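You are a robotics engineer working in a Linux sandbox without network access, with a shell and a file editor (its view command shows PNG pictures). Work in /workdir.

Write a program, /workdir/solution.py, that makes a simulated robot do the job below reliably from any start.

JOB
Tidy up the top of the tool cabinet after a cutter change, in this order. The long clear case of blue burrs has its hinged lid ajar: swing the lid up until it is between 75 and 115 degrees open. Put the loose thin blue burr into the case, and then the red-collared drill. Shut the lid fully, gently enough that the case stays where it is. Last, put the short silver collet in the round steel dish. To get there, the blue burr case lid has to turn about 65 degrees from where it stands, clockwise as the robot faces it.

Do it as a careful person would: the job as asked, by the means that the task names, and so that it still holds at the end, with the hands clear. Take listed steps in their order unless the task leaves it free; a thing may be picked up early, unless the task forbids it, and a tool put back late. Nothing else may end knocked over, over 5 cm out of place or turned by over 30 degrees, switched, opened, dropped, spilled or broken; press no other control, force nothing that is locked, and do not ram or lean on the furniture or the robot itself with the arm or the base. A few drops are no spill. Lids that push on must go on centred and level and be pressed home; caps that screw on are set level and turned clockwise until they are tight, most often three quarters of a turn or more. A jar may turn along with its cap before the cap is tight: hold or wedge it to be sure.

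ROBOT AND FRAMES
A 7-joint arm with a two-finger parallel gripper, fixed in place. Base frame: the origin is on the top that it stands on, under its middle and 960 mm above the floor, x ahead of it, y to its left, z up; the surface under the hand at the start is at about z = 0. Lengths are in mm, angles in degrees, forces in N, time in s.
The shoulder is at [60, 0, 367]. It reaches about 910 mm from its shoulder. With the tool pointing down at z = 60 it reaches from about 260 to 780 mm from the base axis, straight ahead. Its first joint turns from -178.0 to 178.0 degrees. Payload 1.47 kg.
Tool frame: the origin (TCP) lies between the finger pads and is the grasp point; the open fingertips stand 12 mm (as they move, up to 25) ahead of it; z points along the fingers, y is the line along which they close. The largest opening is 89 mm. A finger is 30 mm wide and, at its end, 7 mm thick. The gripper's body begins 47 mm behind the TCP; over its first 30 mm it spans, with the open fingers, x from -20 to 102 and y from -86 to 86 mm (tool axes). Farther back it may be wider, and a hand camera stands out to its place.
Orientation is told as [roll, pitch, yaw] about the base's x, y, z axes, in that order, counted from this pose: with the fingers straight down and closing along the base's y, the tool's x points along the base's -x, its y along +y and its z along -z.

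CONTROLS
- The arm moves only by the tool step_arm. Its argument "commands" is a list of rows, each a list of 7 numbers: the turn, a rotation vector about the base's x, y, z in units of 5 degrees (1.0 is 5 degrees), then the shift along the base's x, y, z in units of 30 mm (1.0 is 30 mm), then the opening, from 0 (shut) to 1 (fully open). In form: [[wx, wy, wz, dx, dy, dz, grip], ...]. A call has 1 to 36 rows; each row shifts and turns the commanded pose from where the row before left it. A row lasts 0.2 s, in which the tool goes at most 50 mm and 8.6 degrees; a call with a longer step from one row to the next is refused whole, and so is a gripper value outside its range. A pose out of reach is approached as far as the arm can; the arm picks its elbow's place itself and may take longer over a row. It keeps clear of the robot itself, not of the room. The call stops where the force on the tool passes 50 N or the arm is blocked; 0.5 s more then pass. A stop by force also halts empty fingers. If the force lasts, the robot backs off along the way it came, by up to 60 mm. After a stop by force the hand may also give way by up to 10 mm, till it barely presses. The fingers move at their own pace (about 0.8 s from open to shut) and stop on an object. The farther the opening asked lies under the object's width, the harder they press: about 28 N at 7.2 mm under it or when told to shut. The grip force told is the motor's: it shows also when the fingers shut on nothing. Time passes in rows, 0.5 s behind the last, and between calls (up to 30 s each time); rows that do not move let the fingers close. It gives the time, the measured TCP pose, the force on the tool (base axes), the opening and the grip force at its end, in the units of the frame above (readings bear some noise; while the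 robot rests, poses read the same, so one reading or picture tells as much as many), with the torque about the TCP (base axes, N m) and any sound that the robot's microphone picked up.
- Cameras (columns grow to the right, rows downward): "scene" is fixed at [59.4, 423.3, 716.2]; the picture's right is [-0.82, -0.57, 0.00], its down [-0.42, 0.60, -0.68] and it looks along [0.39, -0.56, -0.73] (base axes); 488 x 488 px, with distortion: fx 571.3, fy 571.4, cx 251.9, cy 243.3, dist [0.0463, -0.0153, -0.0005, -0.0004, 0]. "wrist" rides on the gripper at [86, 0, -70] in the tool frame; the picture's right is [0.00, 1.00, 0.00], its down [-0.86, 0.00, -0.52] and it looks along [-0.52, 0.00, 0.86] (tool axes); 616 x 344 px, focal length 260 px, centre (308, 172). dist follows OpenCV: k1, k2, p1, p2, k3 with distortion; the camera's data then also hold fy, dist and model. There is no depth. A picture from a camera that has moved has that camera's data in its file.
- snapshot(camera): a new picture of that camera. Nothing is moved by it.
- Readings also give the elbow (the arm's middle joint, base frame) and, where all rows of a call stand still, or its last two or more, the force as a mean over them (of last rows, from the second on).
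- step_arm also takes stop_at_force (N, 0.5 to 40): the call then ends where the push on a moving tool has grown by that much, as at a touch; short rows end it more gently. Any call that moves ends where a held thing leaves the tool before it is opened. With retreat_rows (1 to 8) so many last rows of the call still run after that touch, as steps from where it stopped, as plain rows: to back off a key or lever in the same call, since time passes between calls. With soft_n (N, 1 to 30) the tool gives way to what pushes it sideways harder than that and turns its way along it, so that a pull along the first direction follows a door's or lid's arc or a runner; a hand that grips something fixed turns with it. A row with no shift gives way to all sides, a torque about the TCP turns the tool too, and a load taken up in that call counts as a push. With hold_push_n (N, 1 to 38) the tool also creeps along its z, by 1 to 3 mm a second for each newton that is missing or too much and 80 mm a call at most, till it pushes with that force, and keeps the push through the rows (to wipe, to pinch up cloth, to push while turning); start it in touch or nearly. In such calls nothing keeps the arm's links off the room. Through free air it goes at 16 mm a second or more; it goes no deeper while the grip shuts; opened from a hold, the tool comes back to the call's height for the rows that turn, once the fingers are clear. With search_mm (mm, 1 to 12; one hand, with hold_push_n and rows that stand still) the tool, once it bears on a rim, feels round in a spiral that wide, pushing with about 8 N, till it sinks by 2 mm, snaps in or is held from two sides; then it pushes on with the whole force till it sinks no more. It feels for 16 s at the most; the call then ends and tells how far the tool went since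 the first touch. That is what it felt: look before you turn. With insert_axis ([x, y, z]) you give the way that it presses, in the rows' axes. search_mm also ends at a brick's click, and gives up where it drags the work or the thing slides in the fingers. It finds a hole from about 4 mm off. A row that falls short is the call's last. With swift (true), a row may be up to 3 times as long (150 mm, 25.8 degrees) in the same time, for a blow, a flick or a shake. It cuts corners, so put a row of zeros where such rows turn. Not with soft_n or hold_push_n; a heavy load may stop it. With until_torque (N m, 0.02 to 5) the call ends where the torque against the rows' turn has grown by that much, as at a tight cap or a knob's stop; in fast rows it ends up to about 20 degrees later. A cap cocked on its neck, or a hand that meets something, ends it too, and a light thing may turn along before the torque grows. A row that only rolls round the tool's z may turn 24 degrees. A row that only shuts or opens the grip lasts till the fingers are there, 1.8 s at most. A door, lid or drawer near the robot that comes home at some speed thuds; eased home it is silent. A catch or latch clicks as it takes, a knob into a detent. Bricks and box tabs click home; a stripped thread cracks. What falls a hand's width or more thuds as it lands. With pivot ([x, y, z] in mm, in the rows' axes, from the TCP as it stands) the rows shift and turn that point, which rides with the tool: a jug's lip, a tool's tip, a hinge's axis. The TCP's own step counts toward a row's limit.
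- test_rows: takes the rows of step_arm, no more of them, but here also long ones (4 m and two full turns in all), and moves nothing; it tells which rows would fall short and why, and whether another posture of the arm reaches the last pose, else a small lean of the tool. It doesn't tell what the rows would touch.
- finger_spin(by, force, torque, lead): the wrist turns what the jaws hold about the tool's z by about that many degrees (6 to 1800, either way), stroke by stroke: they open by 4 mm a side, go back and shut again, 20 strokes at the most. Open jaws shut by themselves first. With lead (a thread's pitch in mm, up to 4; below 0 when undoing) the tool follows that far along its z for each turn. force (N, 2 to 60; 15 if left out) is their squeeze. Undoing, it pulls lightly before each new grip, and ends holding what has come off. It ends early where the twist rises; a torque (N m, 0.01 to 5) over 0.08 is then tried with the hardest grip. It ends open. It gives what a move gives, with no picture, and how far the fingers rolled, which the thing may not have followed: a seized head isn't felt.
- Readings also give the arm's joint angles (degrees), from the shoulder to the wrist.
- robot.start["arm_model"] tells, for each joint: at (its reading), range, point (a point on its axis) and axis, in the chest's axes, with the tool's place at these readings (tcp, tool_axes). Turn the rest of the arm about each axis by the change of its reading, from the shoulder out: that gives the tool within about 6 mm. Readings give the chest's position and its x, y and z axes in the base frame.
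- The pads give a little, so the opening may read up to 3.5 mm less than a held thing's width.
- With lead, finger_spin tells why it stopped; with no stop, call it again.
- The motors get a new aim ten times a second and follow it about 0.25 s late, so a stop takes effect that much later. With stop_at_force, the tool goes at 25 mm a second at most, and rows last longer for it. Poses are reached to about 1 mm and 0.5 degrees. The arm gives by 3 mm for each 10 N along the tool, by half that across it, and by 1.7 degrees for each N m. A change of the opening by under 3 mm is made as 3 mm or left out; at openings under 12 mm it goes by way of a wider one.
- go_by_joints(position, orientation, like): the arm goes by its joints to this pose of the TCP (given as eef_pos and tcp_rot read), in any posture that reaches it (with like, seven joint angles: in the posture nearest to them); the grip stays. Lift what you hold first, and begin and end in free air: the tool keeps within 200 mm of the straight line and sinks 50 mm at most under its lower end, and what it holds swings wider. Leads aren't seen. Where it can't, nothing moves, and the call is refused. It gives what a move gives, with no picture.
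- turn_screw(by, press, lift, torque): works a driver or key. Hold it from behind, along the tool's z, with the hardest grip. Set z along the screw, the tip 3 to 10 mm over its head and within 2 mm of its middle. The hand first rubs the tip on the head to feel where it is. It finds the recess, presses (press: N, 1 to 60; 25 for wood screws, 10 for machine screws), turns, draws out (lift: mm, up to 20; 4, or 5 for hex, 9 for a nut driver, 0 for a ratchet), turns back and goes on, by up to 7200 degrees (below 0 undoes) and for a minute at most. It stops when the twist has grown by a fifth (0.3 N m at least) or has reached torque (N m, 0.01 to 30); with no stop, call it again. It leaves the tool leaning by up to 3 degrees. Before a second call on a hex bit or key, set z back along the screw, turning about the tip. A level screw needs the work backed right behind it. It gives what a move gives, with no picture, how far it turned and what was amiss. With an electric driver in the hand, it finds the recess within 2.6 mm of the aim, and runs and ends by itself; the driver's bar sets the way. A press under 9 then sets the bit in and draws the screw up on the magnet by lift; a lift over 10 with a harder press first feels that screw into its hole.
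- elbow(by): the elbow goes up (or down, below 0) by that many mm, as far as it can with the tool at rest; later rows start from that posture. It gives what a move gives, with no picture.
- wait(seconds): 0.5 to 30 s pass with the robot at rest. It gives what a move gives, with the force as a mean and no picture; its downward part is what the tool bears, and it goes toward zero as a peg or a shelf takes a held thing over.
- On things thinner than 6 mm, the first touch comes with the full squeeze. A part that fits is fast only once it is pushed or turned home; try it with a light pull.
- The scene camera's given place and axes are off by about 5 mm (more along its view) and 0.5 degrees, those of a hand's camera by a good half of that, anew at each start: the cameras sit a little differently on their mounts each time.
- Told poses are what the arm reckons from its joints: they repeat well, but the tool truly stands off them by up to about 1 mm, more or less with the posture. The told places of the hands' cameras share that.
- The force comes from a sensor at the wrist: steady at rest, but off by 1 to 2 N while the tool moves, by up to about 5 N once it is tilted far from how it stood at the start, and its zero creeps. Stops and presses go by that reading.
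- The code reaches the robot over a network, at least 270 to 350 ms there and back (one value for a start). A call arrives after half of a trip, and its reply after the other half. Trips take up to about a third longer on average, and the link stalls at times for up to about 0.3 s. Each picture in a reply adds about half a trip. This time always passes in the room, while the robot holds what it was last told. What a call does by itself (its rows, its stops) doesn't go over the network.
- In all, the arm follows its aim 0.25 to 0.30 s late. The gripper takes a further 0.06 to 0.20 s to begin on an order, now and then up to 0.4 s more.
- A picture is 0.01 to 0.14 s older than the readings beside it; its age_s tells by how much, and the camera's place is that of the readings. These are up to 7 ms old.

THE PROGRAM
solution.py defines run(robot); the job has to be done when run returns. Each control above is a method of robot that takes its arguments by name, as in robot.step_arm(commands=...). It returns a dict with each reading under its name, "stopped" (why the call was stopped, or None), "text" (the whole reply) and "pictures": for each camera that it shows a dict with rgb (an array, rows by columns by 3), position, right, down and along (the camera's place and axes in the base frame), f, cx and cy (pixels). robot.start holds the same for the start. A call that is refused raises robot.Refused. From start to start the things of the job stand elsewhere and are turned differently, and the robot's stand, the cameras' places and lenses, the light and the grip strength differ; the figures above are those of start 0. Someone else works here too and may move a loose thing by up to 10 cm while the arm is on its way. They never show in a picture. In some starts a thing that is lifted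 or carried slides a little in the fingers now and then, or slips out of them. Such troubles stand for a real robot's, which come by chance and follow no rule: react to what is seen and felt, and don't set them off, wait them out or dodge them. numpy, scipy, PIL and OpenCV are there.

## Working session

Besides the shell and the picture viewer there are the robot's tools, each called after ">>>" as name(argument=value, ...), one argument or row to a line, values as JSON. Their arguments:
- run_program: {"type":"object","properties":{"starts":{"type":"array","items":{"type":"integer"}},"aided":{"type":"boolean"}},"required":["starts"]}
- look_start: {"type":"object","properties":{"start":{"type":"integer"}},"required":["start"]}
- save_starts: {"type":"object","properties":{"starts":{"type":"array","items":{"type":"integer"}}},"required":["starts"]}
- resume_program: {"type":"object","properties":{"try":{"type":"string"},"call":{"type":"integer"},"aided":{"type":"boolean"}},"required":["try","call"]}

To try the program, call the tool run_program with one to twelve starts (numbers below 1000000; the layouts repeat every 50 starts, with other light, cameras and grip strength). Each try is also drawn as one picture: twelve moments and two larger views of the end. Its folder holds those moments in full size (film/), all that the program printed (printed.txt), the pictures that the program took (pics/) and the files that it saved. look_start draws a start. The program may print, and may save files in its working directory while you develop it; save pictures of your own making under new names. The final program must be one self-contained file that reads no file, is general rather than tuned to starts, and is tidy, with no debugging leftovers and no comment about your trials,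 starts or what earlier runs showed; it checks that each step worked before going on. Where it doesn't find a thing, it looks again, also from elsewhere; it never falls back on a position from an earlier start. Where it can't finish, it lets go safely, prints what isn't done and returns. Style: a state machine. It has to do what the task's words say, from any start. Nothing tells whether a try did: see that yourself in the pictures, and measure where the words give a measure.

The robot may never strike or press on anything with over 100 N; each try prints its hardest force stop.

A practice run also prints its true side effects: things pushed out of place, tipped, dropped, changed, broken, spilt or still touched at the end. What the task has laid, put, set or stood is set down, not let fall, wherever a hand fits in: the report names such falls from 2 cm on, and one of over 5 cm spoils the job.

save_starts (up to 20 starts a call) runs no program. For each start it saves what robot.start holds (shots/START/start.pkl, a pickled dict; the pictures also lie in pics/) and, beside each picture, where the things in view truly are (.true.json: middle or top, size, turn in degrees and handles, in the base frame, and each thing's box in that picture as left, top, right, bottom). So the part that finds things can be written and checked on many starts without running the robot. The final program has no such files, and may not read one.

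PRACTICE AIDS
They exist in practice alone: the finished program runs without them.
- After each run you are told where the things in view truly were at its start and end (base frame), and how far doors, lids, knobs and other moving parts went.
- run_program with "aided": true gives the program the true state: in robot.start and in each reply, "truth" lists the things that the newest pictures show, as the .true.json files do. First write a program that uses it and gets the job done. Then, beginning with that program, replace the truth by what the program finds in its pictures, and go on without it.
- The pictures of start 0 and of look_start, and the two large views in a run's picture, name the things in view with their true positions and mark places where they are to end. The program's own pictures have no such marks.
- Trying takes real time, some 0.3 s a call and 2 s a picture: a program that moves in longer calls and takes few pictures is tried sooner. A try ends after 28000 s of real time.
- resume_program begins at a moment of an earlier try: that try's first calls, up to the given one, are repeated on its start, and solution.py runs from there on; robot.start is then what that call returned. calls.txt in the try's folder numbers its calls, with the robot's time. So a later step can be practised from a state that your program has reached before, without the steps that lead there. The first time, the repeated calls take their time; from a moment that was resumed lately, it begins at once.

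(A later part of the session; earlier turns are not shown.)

```bash
cd /workdir; cat src/job.py
```

```text
# ---------------------------------------------------------------- the job

LOW_Z = 65.0
SAFE_Z = 105.0
LOOK_Z = 130.0
WIDE_Z = 230.0
AIMED_Z = 175.0
CARRY_TIP = 26.0
KEEP_OFF_CASE = 100.0
LID_AIM, LID_GOOD, LID_LIMIT = 104.0, (97.0, 112.0), 150.0
HOOK_GAP = 67.0
HOOK_REACH = 46.0

# How a rod is pinched: the tool's facing from the rod's heading, the openings and the shifts along
# the tool's x to choose from, how far the tips press on the mat, and the openings that show a hold.
Pinch = namedtuple("Pinch", "turn gaps shifts press held")
BY_ENDS = Pinch(90.0, (48.0, 45.0), (0.0, 6.0, -6.0, 11.0, -11.0), 0.8, (34.0, 41.0))
BY_SHAFT = Pinch(0.0, (16.0, 13.0), (0.0, 6.0, -6.0, 12.0, -12.0, 18.0, -18.0, 24.0, -24.0), 3.5, (1.0, 5.0))
BY_COLLAR = Pinch(0.0, (22.0, 16.0), (5.0, 9.0, 0.0, 15.0, -6.0, 21.0, -14.0, -22.0), 0.5, (1.5, 9.0))
BY_BODY = Pinch(0.0, (32.0, 26.0), (0.0, 8.0, -8.0, 13.0, -13.0), -1.2, (6.5, 23.0))
TO_SLIDE = {
    BURR: (BY_ENDS, BY_SHAFT),
    DRILL: (BY_COLLAR, BY_ENDS),
    COLLET: tuple(BY_BODY._replace(turn=turn) for turn in (0.0, 90.0, 45.0, -45.0)),
}
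TO_CARRY = {
    BURR: (BY_ENDS._replace(shifts=BY_ENDS.shifts[:3]),),
    DRILL: (BY_COLLAR._replace(shifts=BY_COLLAR.shifts[:3], held=(4.5, 9.0)),),
    COLLET: TO_SLIDE[COLLET],
}
Grasp = namedtuple("Grasp", "cost pose gap pinch")

# How far forward of the case's middle a collar shows when its rod lies well, and when the rod's end
# may rest on the front wall.
COLLAR_HOME = {BURR: 3.0, DRILL: 11.0}
COLLAR_LIMIT = {BURR: 8.5, DRILL: 15.5}

STEPS = {
    "open": "open the lid",
    BURR: "put the blue burr in the case",
    DRILL: "put the red-collared drill in the case",
    "shut": "shut the lid",
    COLLET: "put the collet in the dish",
}
MOST_VISITS = 12
MOST_SEARCHES = 3


def detour(start, goal, centre):
    """Level way points from start to goal that keep off a disc round the centre."""
    a, b = at_height(start, 0) - at_height(centre, 0), at_height(goal, 0) - at_height(centre, 0)
    sweep = wrap(heading_of(b) - heading_of(a))
    ra, rb = (max(np.linalg.norm(v), KEEP_OFF_CASE) for v in (a, b))
    points = []
    for share in np.linspace(0, 1, int(abs(sweep) // 15) + 2):
        if 1 < abs(sweep) < 179:
            s = np.sin(np.radians([sweep * (1 - share), sweep * share, sweep]))
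            straight = s[2] / (s[0] / ra + s[1] / rb)
        else:
            straight = {0: ra, 1: rb}.get(share, 0.0)
        points.append(at_height(centre, 0) + max(straight, KEEP_OFF_CASE) * along(heading_of(a) + sweep * share))
    return points + [at_height(goal, 0)]


def twist_limit(spot):
    """How far the camera may be turned from outward; near the robot it must not point at it."""
    return 95.0 if beside_plate(spot, 130.0) else WRIST_RANGE


def lookout(spot, z=LOOK_Z):
    """Where within its reach the upright hand hovers to see a spot; higher up, the camera looks farther inward."""
    direction, distance = along(outward(spot)), np.clip(apart(spot, ARM_AXIS), 230.0, 560.0)
    distance = min(distance + 0.7 * max(z - LOOK_Z, 0.0), 560.0)
    while beside_plate(ARM_AXIS + distance * direction, 70.0):
        distance += 5.0
    return at_height(ARM_AXIS + distance * direction, z)


class Job:
    """The state machine: each state is a method that returns the name of the next one."""

    def __init__(self, robot):
        self.robot = robot
        self.hand = Hand(robot)
        self.eyes = Eyes(robot, self.hand)
        self.todo = list(STEPS)
        self.visits = Counter()
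        self.missed = Counter()
        self.places = {}
        self.lifted = set()
        self.bed = {}
        self.dish_spot = self.dish_before = None
        self.rim = self.blocked = np.empty((0, 3))
        self.view = None
        self.pinch = None
        self.held_as = None
        self.mat = 0.0

    def run(self):
        state = "survey"
        while state:
            if self.todo and state != "choose":
                self.visits[state, self.todo[0]] += 1
                if self.visits[state, self.todo[0]] > MOST_VISITS or MOST_SEARCHES in self.missed.values():
                    state = "finish"
            try:
                state = getattr(self, state)()
            except (Trouble, self.robot.Refused) as trouble:
                print(f"{state}: {trouble}")
                state = None if state == "finish" else "recover"
        for step in self.todo:
            print("Not done:", STEPS[step])
        if not self.todo:
            print("Done.")

    # ---- states

    def survey(self):
        self.glance(CASE, DISH, BURR, DRILL, COLLET)
        self.start_over()
        self.glance(*[kind for kind in (CASE, DISH, BURR, DRILL, COLLET) if kind not in self.places])
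        return "choose"

    def choose(self):
        if not self.todo:
            return "finish"
        return {"open": "open_lid", "shut": "shut_lid"}.get(self.todo[0], "pick")

    def open_lid(self):
        case = self.study_case()
        if LID_GOOD[0] <= case.lid <= LID_GOOD[1]:
            return self.tick("open")
        if case.lid > LID_LIMIT:
            return "finish"
        if case.lid > LID_AIM:
            self.push_lid(case, LID_AIM + 4)
            self.hand.rise(SAFE_Z)
        else:
            self.hook_lid(case)
        return "open_lid"

    def pick(self):
        kind = self.todo[0]
        if kind == COLLET and self.dish_before is None:
            self.dish_before = self.study_dish()
        rod = self.locate(kind)
        self.note_neighbours(kind)
        if self.plan_grasp(kind, rod, TO_CARRY) is None:
            return "make_room"
        if not self.take(kind, TO_CARRY):
            return "pick"
        self.lifted.add(kind)
        self.hand.move(raised(self.hand.aim, self.mat + CARRY_TIP + tip_length(self.hand.gap)), step=7.0)
        return "lay_in_dish" if kind == COLLET else "lay_in_case"

    def make_room(self):
        """Slides and turns a rod on the mat to where it can be pinched as its goal needs it."""
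        kind, hand = self.todo[0], self.hand
        if self.take(kind, TO_SLIDE):
            hand.move(raised(hand.aim, self.mat + tip_length(hand.gap) + 2), step=3.0)
            goal, self.places[kind] = self.way_out(kind)
            hand.feel(goal, force=5.0, step=4.0)
            self.let_go()
            self.blocked = np.empty((0, 3))
        return "pick"

    def lay_in_case(self):
        kind, hand = self.todo[0], self.hand
        across, forward = self.free_slot(kind)
        case = self.places[CASE]
        facing = self.facing_in_case(kind, self.held_as.heading)
        self.carry(case.world([across, 65.0, 0.0]), facing)
        if self.eyes.find(CASE, self.eyes.wrist(), self.places, 5.0) is None:
            self.look_again_at_case()
            return "lay_in_case"

        def over_slot(rod, height):
            point = case.world([across, forward, self.mat + height])
            return pose_by([rod.x, 0.0, tip_length(hand.gap)], point, facing)

        hand.move(over_slot(self.held_as, CARRY_TIP), step=12.0)
        self.check_hold()
        rod = self.eyes.in_hand(kind, self.eyes.wrist(), self.held_as)
        hand.move(over_slot(rod, CARRY_TIP), over_slot(rod, WALL_HEIGHT + 1.5), step=4.0)
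        self.let_go()
        return "check_case"

    def check_case(self):
        kind = self.todo[0]
        case = self.locate(CASE)
        collar = self.bed[kind] = self.eyes.in_case(kind, self.view, case)
        if collar is not None and collar.y > COLLAR_LIMIT[kind] and self.visits["tuck_in", kind] < 3:
            return "tuck_in"
        if collar is None or collar.y > COLLAR_LIMIT[kind] + 3:
            return "pick"
        del self.places[kind]
        return self.tick(kind)

    def tuck_in(self):
        """Brings in a rod that rests on the front wall: lifted over the rack if it can be pinched, else pushed."""
        kind, case, hand = self.todo[0], self.places[CASE], self.hand
        collar, gap, forward = self.bed[kind], BY_COLLAR.gaps[0], along(case.heading + 90)
        point = case.world([collar.x, CASE_HALF[1], self.mat + WALL_HEIGHT + tip_length(gap)])
        on_wall = pose(point, easiest(case.heading + 90, case, 180))
        self.travel(raised(on_wall, SAFE_Z), gap)
        hand.move(raised(on_wall, point[2] + 10), step=15.0)
        hand.feel(raised(on_wall, point[2] - 2))
        on_wall, outside = hand.aim, hand.aim + [*(30.0 * forward), 0, 0, 0]
        hand.shut()
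        if hand.gap > 0.5:
            hand.shift([0.0, 0.0, 11.0], step=3.0)
            hand.shift((COLLAR_HOME[kind] - collar.y) * forward, step=3.0)
            hand.shift([0.0, 0.0, -6.0], step=2.0)
            self.let_go()
        else:
            self.let_go()
            self.travel(raised(outside, SAFE_Z), 0.0)
            hand.move(outside, step=12.0)
            hand.feel(on_wall + [*(12.0 * forward), 0, 0, 0])
            hand.move(outside, step=10.0)
        return "check_case"

    def shut_lid(self):
        case, hand = self.locate(CASE), self.hand
        if case.lid > LID_LIMIT or self.visits["shut_lid", "shut"] > 4:
            return "finish"
        if case.lid > 12:
            self.push_lid(case, 10.0)
        else:
            self.travel(pose(case.world([0.0, 10.0, SAFE_Z]), easiest(case.heading, case, 180)), 0.0)
            hand.move(raised(hand.aim, SHUT_HEIGHT + 12 + tip_length(0)))
        home = self.mat + SHUT_HEIGHT + tip_length(0)
        clicked = "click" in hand.text
        for force in (3.0, 8.0):
            hand.feel(raised(hand.aim, home - 6), force, step=1.0)
            clicked = clicked or "click" in hand.text
            if clicked:
                break
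        level = hand.pose[2] < home + 1.0
        hand.rise(SAFE_Z)
        if (clicked or level) and self.locate(CASE).lid < 6:
            return self.tick("shut")
        raise Trouble("the lid is not shut")

    def lay_in_dish(self):
        hand, dish = self.hand, self.places[DISH]
        twist = 0.0 if beside_plate(dish, 160.0) else np.clip(hand.pose[5] - outward(hand.pose), -90, 90)
        facing = outward(dish) + twist
        toward = at_height(dish, 0) - at_height(hand.pose, 0)
        self.carry(at_height(dish, 0) - toward * min(1.0, 30.0 / np.linalg.norm(toward)), facing)
        dish = self.eyes.find(DISH, self.eyes.wrist(), self.places, 40.0)
        if dish is None:
            raise Trouble("the dish is not where it was")
        self.places[DISH] = dish
        lean = 8.0 if apart(dish, ARM_AXIS) < 170 else 0.0
        spot = [0.0, 0.0, tip_length(hand.gap)]
        hand.move(pose_by(spot, at_height(dish, self.mat + CARRY_TIP), facing, pitch=lean), step=12.0)
        hand.feel(pose_by(spot, at_height(dish, self.mat + 8.0 + lean / 4), facing, pitch=lean), step=3.0)
        self.let_go()
        return "check_dish"

    def check_dish(self):
        return self.tick(COLLET) if area_changed(self.dish_before, self.study_dish()) > 70 else "pick"

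    def recover(self):
        """Sets down what is held and starts afresh, with a look whether it has reached its goal anyway."""
        self.put_down()
        self.start_over()
        if self.todo and self.todo[0] in self.lifted:
            return "check_dish" if self.todo[0] == COLLET else "check_case"
        return "choose"

    def finish(self):
        self.put_down()
        self.hand.rise(WIDE_Z)
        return None

    def tick(self, step):
        self.todo.remove(step)
        self.blocked = np.empty((0, 3))
        return "choose"

    # ---- finding things

    def middle(self):
        """The middle of the things found so far, or else the spot that the scene camera is aimed at."""
        if self.places:
            return at_height(np.mean([place[:2] for place in self.places.values()], axis=0), 0)
        position, direction = (np.asarray(self.robot.start["pictures"]["scene"][key]) for key in ("position", "along"))
        return at_height(position - direction * (position[2] - AIMED_Z) / direction[2], 0)

    def start_over(self):
        """Brings the arm into its easiest posture, high above the cabinet."""
        hand, facing = self.hand, outward(self.places.get(CASE, self.middle()))
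        hand.rise(WIDE_Z)
        home = pose(at_height(ARM_AXIS + 400 * along(facing), WIDE_Z), facing)
        try:
            hand.unwind(home)
        except self.robot.Refused:
            hand.move(home)

    def glance(self, *kinds):
        """Takes rough places of things from the scene camera."""
        if kinds:
            self.places.update(self.eyes.survey(kinds, self.places))

    def travel(self, q, gap=None):
        self.hand.rise(SAFE_Z)
        over = raised(q, max(q[2], SAFE_Z))
        self.hand.move(*([over] if q[2] >= SAFE_Z else [over, q]), gap=gap)

    def look_at(self, spot, z=LOOK_Z, twist=None):
        spot = lookout(spot, z)
        if twist is None:
            twist = np.clip(self.hand.pose[5] - outward(self.hand.pose), -90, 90)
        self.travel(pose(spot, outward(spot) + twist), FULL_GAP)
        self.view = self.eyes.wrist()
        return self.view

    def where_to_look(self, kind):
        """Spots, heights and twists of the wrist to look from, the likeliest first."""
        if kind in self.places:
            yield self.places[kind], LOOK_Z, None
            yield self.places[kind], WIDE_Z, 0.0
        self.glance(kind)
        if kind in self.places:
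            yield self.places[kind], LOOK_Z, 60.0
        middle = self.middle()
        yield middle, WIDE_Z, 0.0
        for angle in range(0, 360, 60):
            yield middle + 140 * along(angle + 30 * self.missed[kind]), WIDE_Z, 0.0

    def locate(self, kind):
        """Finds a thing with the wrist camera, from close above it."""
        least = FAINT if self.missed[kind] else CLEAR
        for spot, z, twist in self.where_to_look(kind):
            found = self.eyes.search(kind, self.look_at(spot, z, twist), self.places, least)
            if found is not None and (z > LOOK_Z or apart(lookout(found), self.hand.pose) > 35):
                found = self.eyes.search(kind, self.look_at(found), {**self.places, kind: found}, least)
            if found is not None:
                self.places[kind] = found
                return found
        self.missed[kind] += 1
        raise Trouble(f"the {kind} is not found")

    def note_neighbours(self, kind):
        """Measures what lies close to a rod in the latest picture."""
        rod = self.places[kind]
        self.rim = rim_near(self.view, rod)
        for other in [k for k in self.places if k not in (kind, CASE) and apart(self.places[k], rod) < 110]:
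            self.places[other] = self.eyes.find(other, self.view, self.places, 25.0) or self.places[other]

    def study_case(self):
        """Measures the case; the first time from several sides, which also tells how the camera sits."""
        case = self.locate(CASE)
        if not self.eyes.calibrated:
            views = [self.view] + [self.look_at(case, z, twist) for z, twist in ((110, -80), (190, 0), (110, 80))]
            self.places[CASE] = self.eyes.calibrate(views, case)
        return self.places[CASE]

    def study_dish(self):
        """Maps the dish, from the same spot each time unless it has moved, so that the steel mirrors the same."""
        dish = self.locate(DISH)
        if self.dish_spot is None or apart(dish, self.dish_spot) > 8:
            self.dish_spot = dish
        view = self.look_at(self.dish_spot, twist=0.0)
        self.places[DISH] = self.eyes.find(DISH, view, self.places, 10.0) or dish
        return dish_map(view, self.places[DISH])

    def look_again_at_case(self):
        """Measures the case anew from where the hand is, low over the mat and with a rod in it."""
        case = self.eyes.search(CASE, self.eyes.wrist(), self.places)
        if case is None or apart(case, self.places[CASE]) < 3:
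            raise Trouble("the case is not as it was left")
        self.places[CASE] = case._replace(lid=self.places[CASE].lid)

    # ---- the lid

    def hook_lid(self, case):
        """Slips one slanted finger pad under the lid's edge and leads it round the hinge."""
        hand = self.hand
        nearest = easiest(case.heading, case, 180)
        facings = [f for f in (nearest, easiest(nearest + 180, case)) if abs(f - outward(case)) < 130]
        for slant, pitch, facing in product((45.0, 39.0, 33.0), (0.0, 18.0, -18.0), facings):
            before, arc, after = self.hook_path(case, facing, slant, pitch)
            if not hand.reaches(*before, *arc[::5], arc[-1], *after):
                continue
            hand.move(*before, gap=HOOK_GAP)
            if self.eyes.find(CASE, self.eyes.wrist(), self.places, 4.0) is None:
                hand.move(*before[::-1])
            else:
                hand.move(*arc, step=5.0)
                hand.move(*after, step=15.0)
            return
        raise Trouble("the lid's edge is out of reach")

    def hook_path(self, case, facing, slant, pitch):
        side = 1 if abs(wrap(facing - case.heading)) < 90 else -1
        tip = [0.0, -side * HOOK_GAP / 2, tip_length(HOOK_GAP)]

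        def tip_at(angle, back=0.0):
            point = on_lid(angle, 0.0, HOOK_REACH, 0.0) + back * np.array([0.0, *along(slant)[[1, 0]]])
            return pose_by(tip, case.world(point), facing, -side * slant, pitch)

        first, last = case.lid - 8, LID_AIM + 10
        ready = tip_at(first, 22.0)
        upright = pose(at_height(case, LOOK_Z), facing)
        before = [upright, raised(ready, LOOK_Z), ready]
        arc = [tip_at(angle) for angle in np.linspace(first, last, int((last - first) / 3) + 2)]
        after = [tip_at(last - 8), raised(tip_at(last - 8), LOOK_Z), upright]
        return before, arc, after

    def push_lid(self, case, to):
        """Pushes the lid's back with the shut fingertips, round the hinge and down to this angle."""
        facing = easiest(case.heading, case, 180)

        def tip_at(angle, back=0.0):
            face, edge = (on_lid(angle, 0.0, reach, LID_FACES[1]) for reach in (HOOK_REACH - 1, LID_SPAN[1]))
            point = [0.0, min(face[1], edge[1]) - FINGER[0, 2] - back, self.mat + face[2] + tip_length(0)]
            return pose(case.world(point), facing)

        entry = tip_at(case.lid, 18.0)
        self.travel(raised(entry, SAFE_Z), 0.0)
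        if self.eyes.find(CASE, self.eyes.wrist(), self.places, 5.0) is None:
            raise Trouble("the case has moved")
        self.hand.move(entry, step=15.0)
        angles = np.linspace(case.lid, to, int((case.lid - to) / 3) + 2)
        self.hand.move(*[tip_at(angle) for angle in angles], step=4.0)

    # ---- picking and placing

    def obstacles(self, kind):
        others = [body_points(other, place) for other, place in self.places.items() if other != kind]
        return np.vstack([self.blocked, self.rim, *others])

    def facing_in_case(self, kind, held_heading):
        """The facing that lays a rod along the others, tip forward; None if the wrist cannot.

        The burr may lie either way round, but the drill's collar only fits in front of the rack.
        """
        case = self.places[CASE]
        facing = easiest(case.heading + 90 - held_heading, case)
        if abs(facing - outward(case)) < WRIST_RANGE:
            return facing
        return easiest(facing, case, 180) if kind == BURR else None

    def plan_grasp(self, kind, rod, purpose, keep_facing=None):
        """The best pinch that keeps the fingers clear of the neighbours and suits the purpose, or None."""
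        points, options = self.obstacles(kind), []
        points = points[np.linalg.norm(points[:, :2] - rod[:2], axis=1) < 90]
        for (rank, pinch), flip in product(enumerate(purpose[kind]), (0.0, 180.0)):
            facing = easiest(rod.heading + pinch.turn + flip, rod)
            twist = abs(facing - outward(rod))
            if twist > twist_limit(rod):
                continue
            if kind != COLLET and purpose is TO_CARRY:
                laid = self.facing_in_case(kind, rod.heading - facing)
                if laid is None:
                    continue
                backward = abs(wrap(laid + rod.heading - facing - self.places[CASE].heading - 90)) > 90
                twist = max(twist, abs(laid - outward(self.places[CASE]))) + 150 * backward
            cost = 2.5 * rank + twist / 90 + 5 * (keep_facing is not None and abs(facing - keep_facing) > 40)
            for (i, gap), (j, shift) in product(enumerate(pinch.gaps), enumerate(pinch.shifts)):
                q = pose(at_height(rod, self.mat + tip_length(gap)) + shift * along(rod.heading + pinch.turn), facing)
                room = clearance(q, gap, points)
                if room > 2.5:
                    options.append(Grasp(cost + i + 0.5 * j - min(room, 8.0), q, gap, pinch))
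        return min(options, key=lambda grasp: grasp.cost, default=None)

    def way_out(self, kind):
        """The least shift and turn of the held rod that leave it easy to pinch: the hand's pose and the rod's."""
        rod, start, points = self.places[kind], self.hand.aim, self.obstacles(kind)
        lever = at_height(rod, 0) - at_height(start, 0)

        def rod_at(q):
            middle = q[:3] + turned(q[5] - start[5]) @ lever
            return Place(middle[0], middle[1], rod.heading + q[5] - start[5])

        def room(q):
            body = body_points(kind, rod_at(q))
            return min(clearance(q, self.release_gap(), points), cdist(body[:, :2], points[:, :2]).min())

        options = []
        for distance, angle, turn in product((10, 25, 40, 65), range(0, 360, 30), (0, -45, 45, -90, 90)):
            goal = start + [*(distance * along(angle)), 0, 0, turn]
            if abs(goal[5] - outward(goal)) > twist_limit(goal) or beside_plate(goal, 70.0):
                continue
            if min(room(q) for q in np.linspace(start, goal, 9)[1:]) >= min(room(start) - 0.5, 3.0):
                grasp = self.plan_grasp(kind, rod_at(goal), TO_CARRY)
                if grasp is not None:
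                    options.append((distance / 20 + abs(turn) / 60 + 2 * grasp.cost, goal))
        if not options:
            raise Trouble(f"there is no room round the {kind}")
        goal = min(options, key=lambda option: option[0])[1]
        return goal, rod_at(goal)

    def take(self, kind, purpose):
        """Looks twice more on the way down to a rod, feels for the mat and shuts; tells whether it holds."""
        hand = self.hand
        grasp = self.plan_grasp(kind, self.places[kind], purpose)
        if grasp is None:
            raise Trouble(f"there is no room for the fingers round the {kind}")
        self.travel(raised(grasp.pose, SAFE_Z), grasp.gap)
        for z in (SAFE_Z, LOW_Z):
            if z < SAFE_Z:
                hand.move(raised(grasp.pose, z), gap=grasp.gap, step=20.0)
            view, before = self.eyes.wrist(), self.places[kind]
            if kind == COLLET and z < SAFE_Z:
                rod = before if self.eyes.glints(view, before) else None
            else:
                rod = self.eyes.find(kind, view, self.places, 25.0)
            if rod is None:
                return False
            self.places[kind] = rod
            grasp = self.plan_grasp(kind, rod, purpose, hand.pose[5])
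            if grasp is None or apart(rod, before) > 8 or abs(grasp.pose[5] - hand.pose[5]) > 60:
                return False
        self.feel_for_mat(grasp)
        hand.shift([0.0, 0.0, -grasp.pinch.press])
        self.pinch = grasp.pinch
        hand.shut()
        if not self.holds():
            self.let_go()
            return False
        middle = Place(*hand.aim[[0, 1, 5]]).local(at_height(rod, 0))
        self.held_as = Place(middle[0], 0.0, 90 * np.round(wrap(rod.heading - hand.aim[5]) / 90))
        return True

    def feel_for_mat(self, grasp):
        """Lowers the open fingers till they touch; where they land on something else, the spot is avoided."""
        hand = self.hand
        hand.move(raised(grasp.pose, LOW_Z), raised(grasp.pose, grasp.pose[2] + 24), gap=grasp.gap, step=15.0)
        touched = (hand.feel(raised(grasp.pose, grasp.pose[2] + 5), step=3.0)
                   or hand.feel(raised(grasp.pose, grasp.pose[2] - 6)))
        if touched and hand.tip_height() < 2.5:
            self.mat = hand.tip_height()
            return
        ends = [hand.pose[:3] + side * (grasp.gap / 2 + 9) * along(hand.pose[5] + 90) for side in (-1, 1)]
        self.blocked = np.vstack([self.blocked, *[at_height(end, 1.0) for end in ends]])
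        raise Trouble("the fingers did not come down on the mat")

    def free_slot(self, kind):
        """Where in the case a rod is to lie: across the bed, and forward of the case's middle."""
        if kind == BURR:
            return FREE_BED[0] + 5.5, 1.0
        burr = self.bed[BURR].x
        if burr < 30:
            return (max(burr + 1.5, FREE_BED[0]) + FREE_BED[1]) / 2, -0.5
        return FREE_BED[0] + 5.5, -0.5

    def carry(self, goal, facing):
        """Takes the held thing low over the mat and round the case to the goal."""
        hand = self.hand
        points = detour(hand.pose, goal, self.places[CASE])
        lengths = np.cumsum([0.0] + [apart(a, b) for a, b in zip(points, points[1:])])
        shares = lengths / lengths[-1] if lengths[-1] > 1 else np.linspace(0, 1, len(points))
        start = hand.aim
        hand.move(*[pose(at_height(p, start[2]), start[5] + s * (facing - start[5])) for p, s in zip(points, shares)],
                  step=22.0)
        self.check_hold()

    def holds(self):
        return self.pinch.held[0] < self.hand.gap < self.pinch.held[1]

    def check_hold(self):
        if not self.holds():
            raise Trouble("the fingers are empty")

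    def release_gap(self):
        return max(self.hand.gap + 6, 14.0)

    def let_go(self):
        self.hand.set_gap(self.release_gap())
        self.pinch = None
        self.hand.shift([0.0, 0.0, 16.0], step=6.0)
        self.hand.rise(SAFE_Z)

    def put_down(self):
        """Sets whatever the fingers still hold down on what is under it."""
        if self.pinch is None:
            return
        self.places[self.todo[0]] = Place(*self.hand.pose[:2])
        if self.hand.gap > 1:
            self.hand.feel(raised(self.hand.aim, self.mat + tip_length(self.hand.gap) + 1), step=3.0)
        self.let_go()


def run(robot):
    Job(robot).run()
```

```bash
cd /workdir; cat dev/exp_pinch.py; cat dev/spy.py; cat dev/watch.py; cat dev/faults.py dev/hack.py
```

```text
def run(robot):
    ALL.update(things(robot.start))
    J=Job(Spy(robot)); J.survey(); J.study_case(); h=J.hand; R={}
    J.locate(BURR)
    for rep in range(6):
        for name,press,gap in (('3.5',3.5,0),('6',6,0),('9',9,0),('1',1,0),('3.5g2',3.5,2.0),('6g2',6,2.0)):
            T=things(robot.snapshot(camera='wrist')); ALL.update(T); rod=tplace(BURR,ALL)
            q=pose(at_height(rod,tip_length(16)),easiest(rod.heading,rod,180))
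            if h.pose[2]>100: J.travel(raised(q,SAFE_Z),16.0)
            h.move(raised(q,q[2]+25),raised(q,q[2]+6),gap=16.0,step=15)
            h.feel(raised(q,q[2]-6)); h.shift([0,0,-press]); h.asked_gap=gap
            h._send([h.aim]*3); g=h.gap
            f=h.text.split('wrist_force:')[1].split(']')[0].split(',')[2]
            try: h.move(raised(h.aim,q[2]+2),step=3); g2=h.gap
            except Trouble: g2=-1
            R.setdefault(name,[]).append((g,g2,float(f)))
            h.set_gap(16.0); h.shift([0,0,35],step=12)
    print()
    for k,v in R.items(): print(k,v)
    h.rise(150)

class Spy:
    def __init__(s,r): s.r=r; s.start=r.start; s.Refused=r.Refused; s.f=open('log.txt','w'); s.n=0
    def __getattr__(s,name):
        def g(**k):
            s.n+=1
            L=getattr(s.r,name)(**k)
            if 'eef_pos' in L:
                print(s.n,STATE[0],name[:4],len(k.get('commands',[])),k.get('stop_at_force',''),L['eef_pos'],[round(v) for v in L['tcp_rot']],'F',L['wrist_force'],'gap',L['finger_gap'],'J',[int(j) for j in L['joint angles']],L['clock'],(L['stopped'] or '')[:70],[l[:120] for l in L['text'].split('\n') if l.split(':')[0] not in L or 'heard' in l if not l.startswith(('joints allow','stopped in'))] or '',file=s.f,flush=True)
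            else: print(s.n,STATE[0],name,L['text'][:110] if name=='test_rows' else k,file=s.f,flush=True)
            return L
        return g

# ---------------------------------------------------------------- dev: compares the eyes with the truth, which the job never gets
import pickle
NAMES={BURR:'2.1 mm blue burr',DRILL:'red-collared drill',COLLET:'spare collet',CASE:'blue burr case',DISH:'screw dish'}
STATE=['']; LOG=[]; ALL={}; NOTE=open('eyes.txt','w')
def things(L): return {t['name']:t for t in (L['truth']['things'] if isinstance(L['truth'],dict) else L['truth'])} if 'truth' in L else {}
def tplace(k,T):
    t=T.get(NAMES[k])
    return t and Place(*t['centre'][:2],t.get('yaw',0)+{BURR:90,DRILL:-90,COLLET:90}.get(k,0),ALL.get('blue burr case lid',{'now':0})['now'] if k==CASE else 0)
def _view(self,camera,mount):
    L=self.robot.snapshot(camera=camera); T=things(L); ALL.update(T)
    LOG.append(dict(pic=L['pictures'][camera],truth=T,pose=self.hand.pose.copy(),gap=self.hand.gap,cam=camera,uses=[],state=STATE[:],mount=mount.copy(),grey=self.grey[camera]))
    v=View(L['pictures'][camera],mount,self.grey[camera]); v.n=len(LOG)-1; return v
Eyes.view=_view
def _cmp(tag,k,v,p):
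    t=tplace(k,LOG[v.n]['truth']); big=False
    if p is None: s='NONE'; big=t is not None and tag!='find' or k==CASE
    elif t is None: s='unseen '+str(np.round(p)); big=bool(LOG[v.n]['truth'])
    else:
        l=t.local(at_height(p,0)); e=np.array([l[0],l[1],wrap(p.heading-t.heading,180 if k!=CASE else 360)*(k!=DISH),p.lid-t.lid]); s=str(e.round(1))
        big=(np.abs(e)>{CASE:[3,3,2,5],DISH:[6,6,1,1],COLLET:[7,4,35,1]}.get(k,[3.5,3,8,1])).any() and (k!=CASE or LOG[v.n]['mount'].any())
    print(v.n,STATE[0],tag,k,s,file=NOTE,flush=True)
    if big: print(f'[{v.n} {tag} {k} {s}]',end=' ')
def _wrap(name,after):
    f=getattr(Eyes,name)
    def g(self,*a):
        r=f(self,*a); after(self,r,*a); return r
    setattr(Eyes,name,g)
def _use(v,*u): LOG[v.n]['uses'].append(u)
def _pl(P): return {k:tuple(map(float,p)) for k,p in P.items()}
_wrap('search',lambda s,r,k,v,P,*a:(_use(v,'search',k,P.get(k) and tuple(P[k]),_pl(P)),_cmp('search',k,v,r)))
_wrap('find',lambda s,r,k,v,P,rad:(_use(v,'find',k,tuple(P[k]),rad,_pl(P)),_cmp('find',k,v,r)))
def _cal(s,r,V,c):
    for v in V: _use(v,'cal',CASE,tuple(c))
    _cmp('cal',CASE,V[0],r); print('mount',s.mount.round(1),file=NOTE)
_wrap('calibrate',_cal)
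def _sv(s,r,kinds,P):
    for k in kinds:
        t=tplace(k,ALL); p=r.get(k)
        if p is None or t is not None and apart(p,t)>25: print(f'[scene {k} {p and np.round(p[:2])}]',end=' ')
_wrap('survey',_sv)
def _hand(s,r,k,v,g):
    _use(v,'hand',k,tuple(g)); t=LOG[v.n]['truth'].get(NAMES[k]); q=s.hand_in(v)
    print(f'[hand guess {g.x:.1f} seen {r.x:.1f}/{wrap(r.heading-g.heading):.0f}',t and 'true %.1f z%.1f tilt %d'%(Place(*q[[0,1,5]]).local(t['centre'])[0],t['centre'][2]-q[2]+tip_length(s.hand.gap),t['tilt']),end='] ')
_wrap('in_hand',_hand)
def _case(s,r,k,v,c):
    _use(v,'case',k,tuple(c)); t=ALL.get(NAMES[k])
    print('[bed',r and (float(r.x),float(r.y)),t and (tplace(CASE,ALL).local(t['centre']).round(1).tolist(),t['tilt']),'lid %.0f'%c.lid,end='] ')
_wrap('in_case',_case)
_aa=area_changed
def area_changed(a,b):
    r=_aa(a,b); print('[added %d]'%r,end=' '); return r
_wrap('glints',lambda s,r,v,d:(_use(v,'glint',COLLET,tuple(d)),r or print(f'[{v.n} no glint]',end=' ')))
def _trace(name):
    f=getattr(Job,name)
    def g(self):
        STATE[0]=name+':'+(self.todo[0] if self.todo else '')
        print('>',name if name in('survey','recover','open_lid','shut_lid') else STATE[0],end=' ')
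        return f(self)
    setattr(Job,name,g)
for _n in 'survey open_lid pick make_room lay_in_case check_case tuck_in shut_lid lay_in_dish check_dish recover'.split(): _trace(_n)
def run(robot):
    ALL.update(things(robot.start))
    try: Job(Spy(robot)).run()
    finally: pickle.dump(LOG,open('views.pkl','wb'))
FAULTS={(417,83):{BURR:12,DRILL:18},(393,181):{DRILL:15,BURR:25,COLLET:50},(412,152):{BURR:18,COLLET:70},(332,177):{BURR:21,DRILL:10}}

# ---- dev: forced faults
_carry=Job.carry; DONE=set()
def _c(self,goal,facing):
    k=self.todo[0]; h=self.hand
    if k not in DONE and k in FAULT:
        DONE.add(k)
        if k==COLLET:
            d=self.places[DISH]; _carry(self,at_height(d,0)+FAULT[k]*along(heading_of(at_height(h.pose,0)-at_height(d,0))),facing)
        else:
            _carry(self,goal,facing); across,_=self.free_slot(k)
            h.move(pose_by([self.held_as.x,0,tip_length(h.gap)],self.places[CASE].world([across,FAULT[k],self.mat+CARRY_TIP]),facing),step=12)
        h.set_gap(h.gap+15); h.set_gap(0); print('[forced drop]',end=' '); self.check_hold()
    _carry(self,goal,facing)
Job.carry=_c
_run=run
def run(robot):
    global FAULT
    c=things(robot.start).get(NAMES[CASE])['centre']
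    FAULT=FAULTS[min(FAULTS,key=lambda p:apart(p,c))]
    if 'blind' in FAULT: Eyes.survey=lambda s,k,p:{}
    print(FAULT); _run(robot)
```

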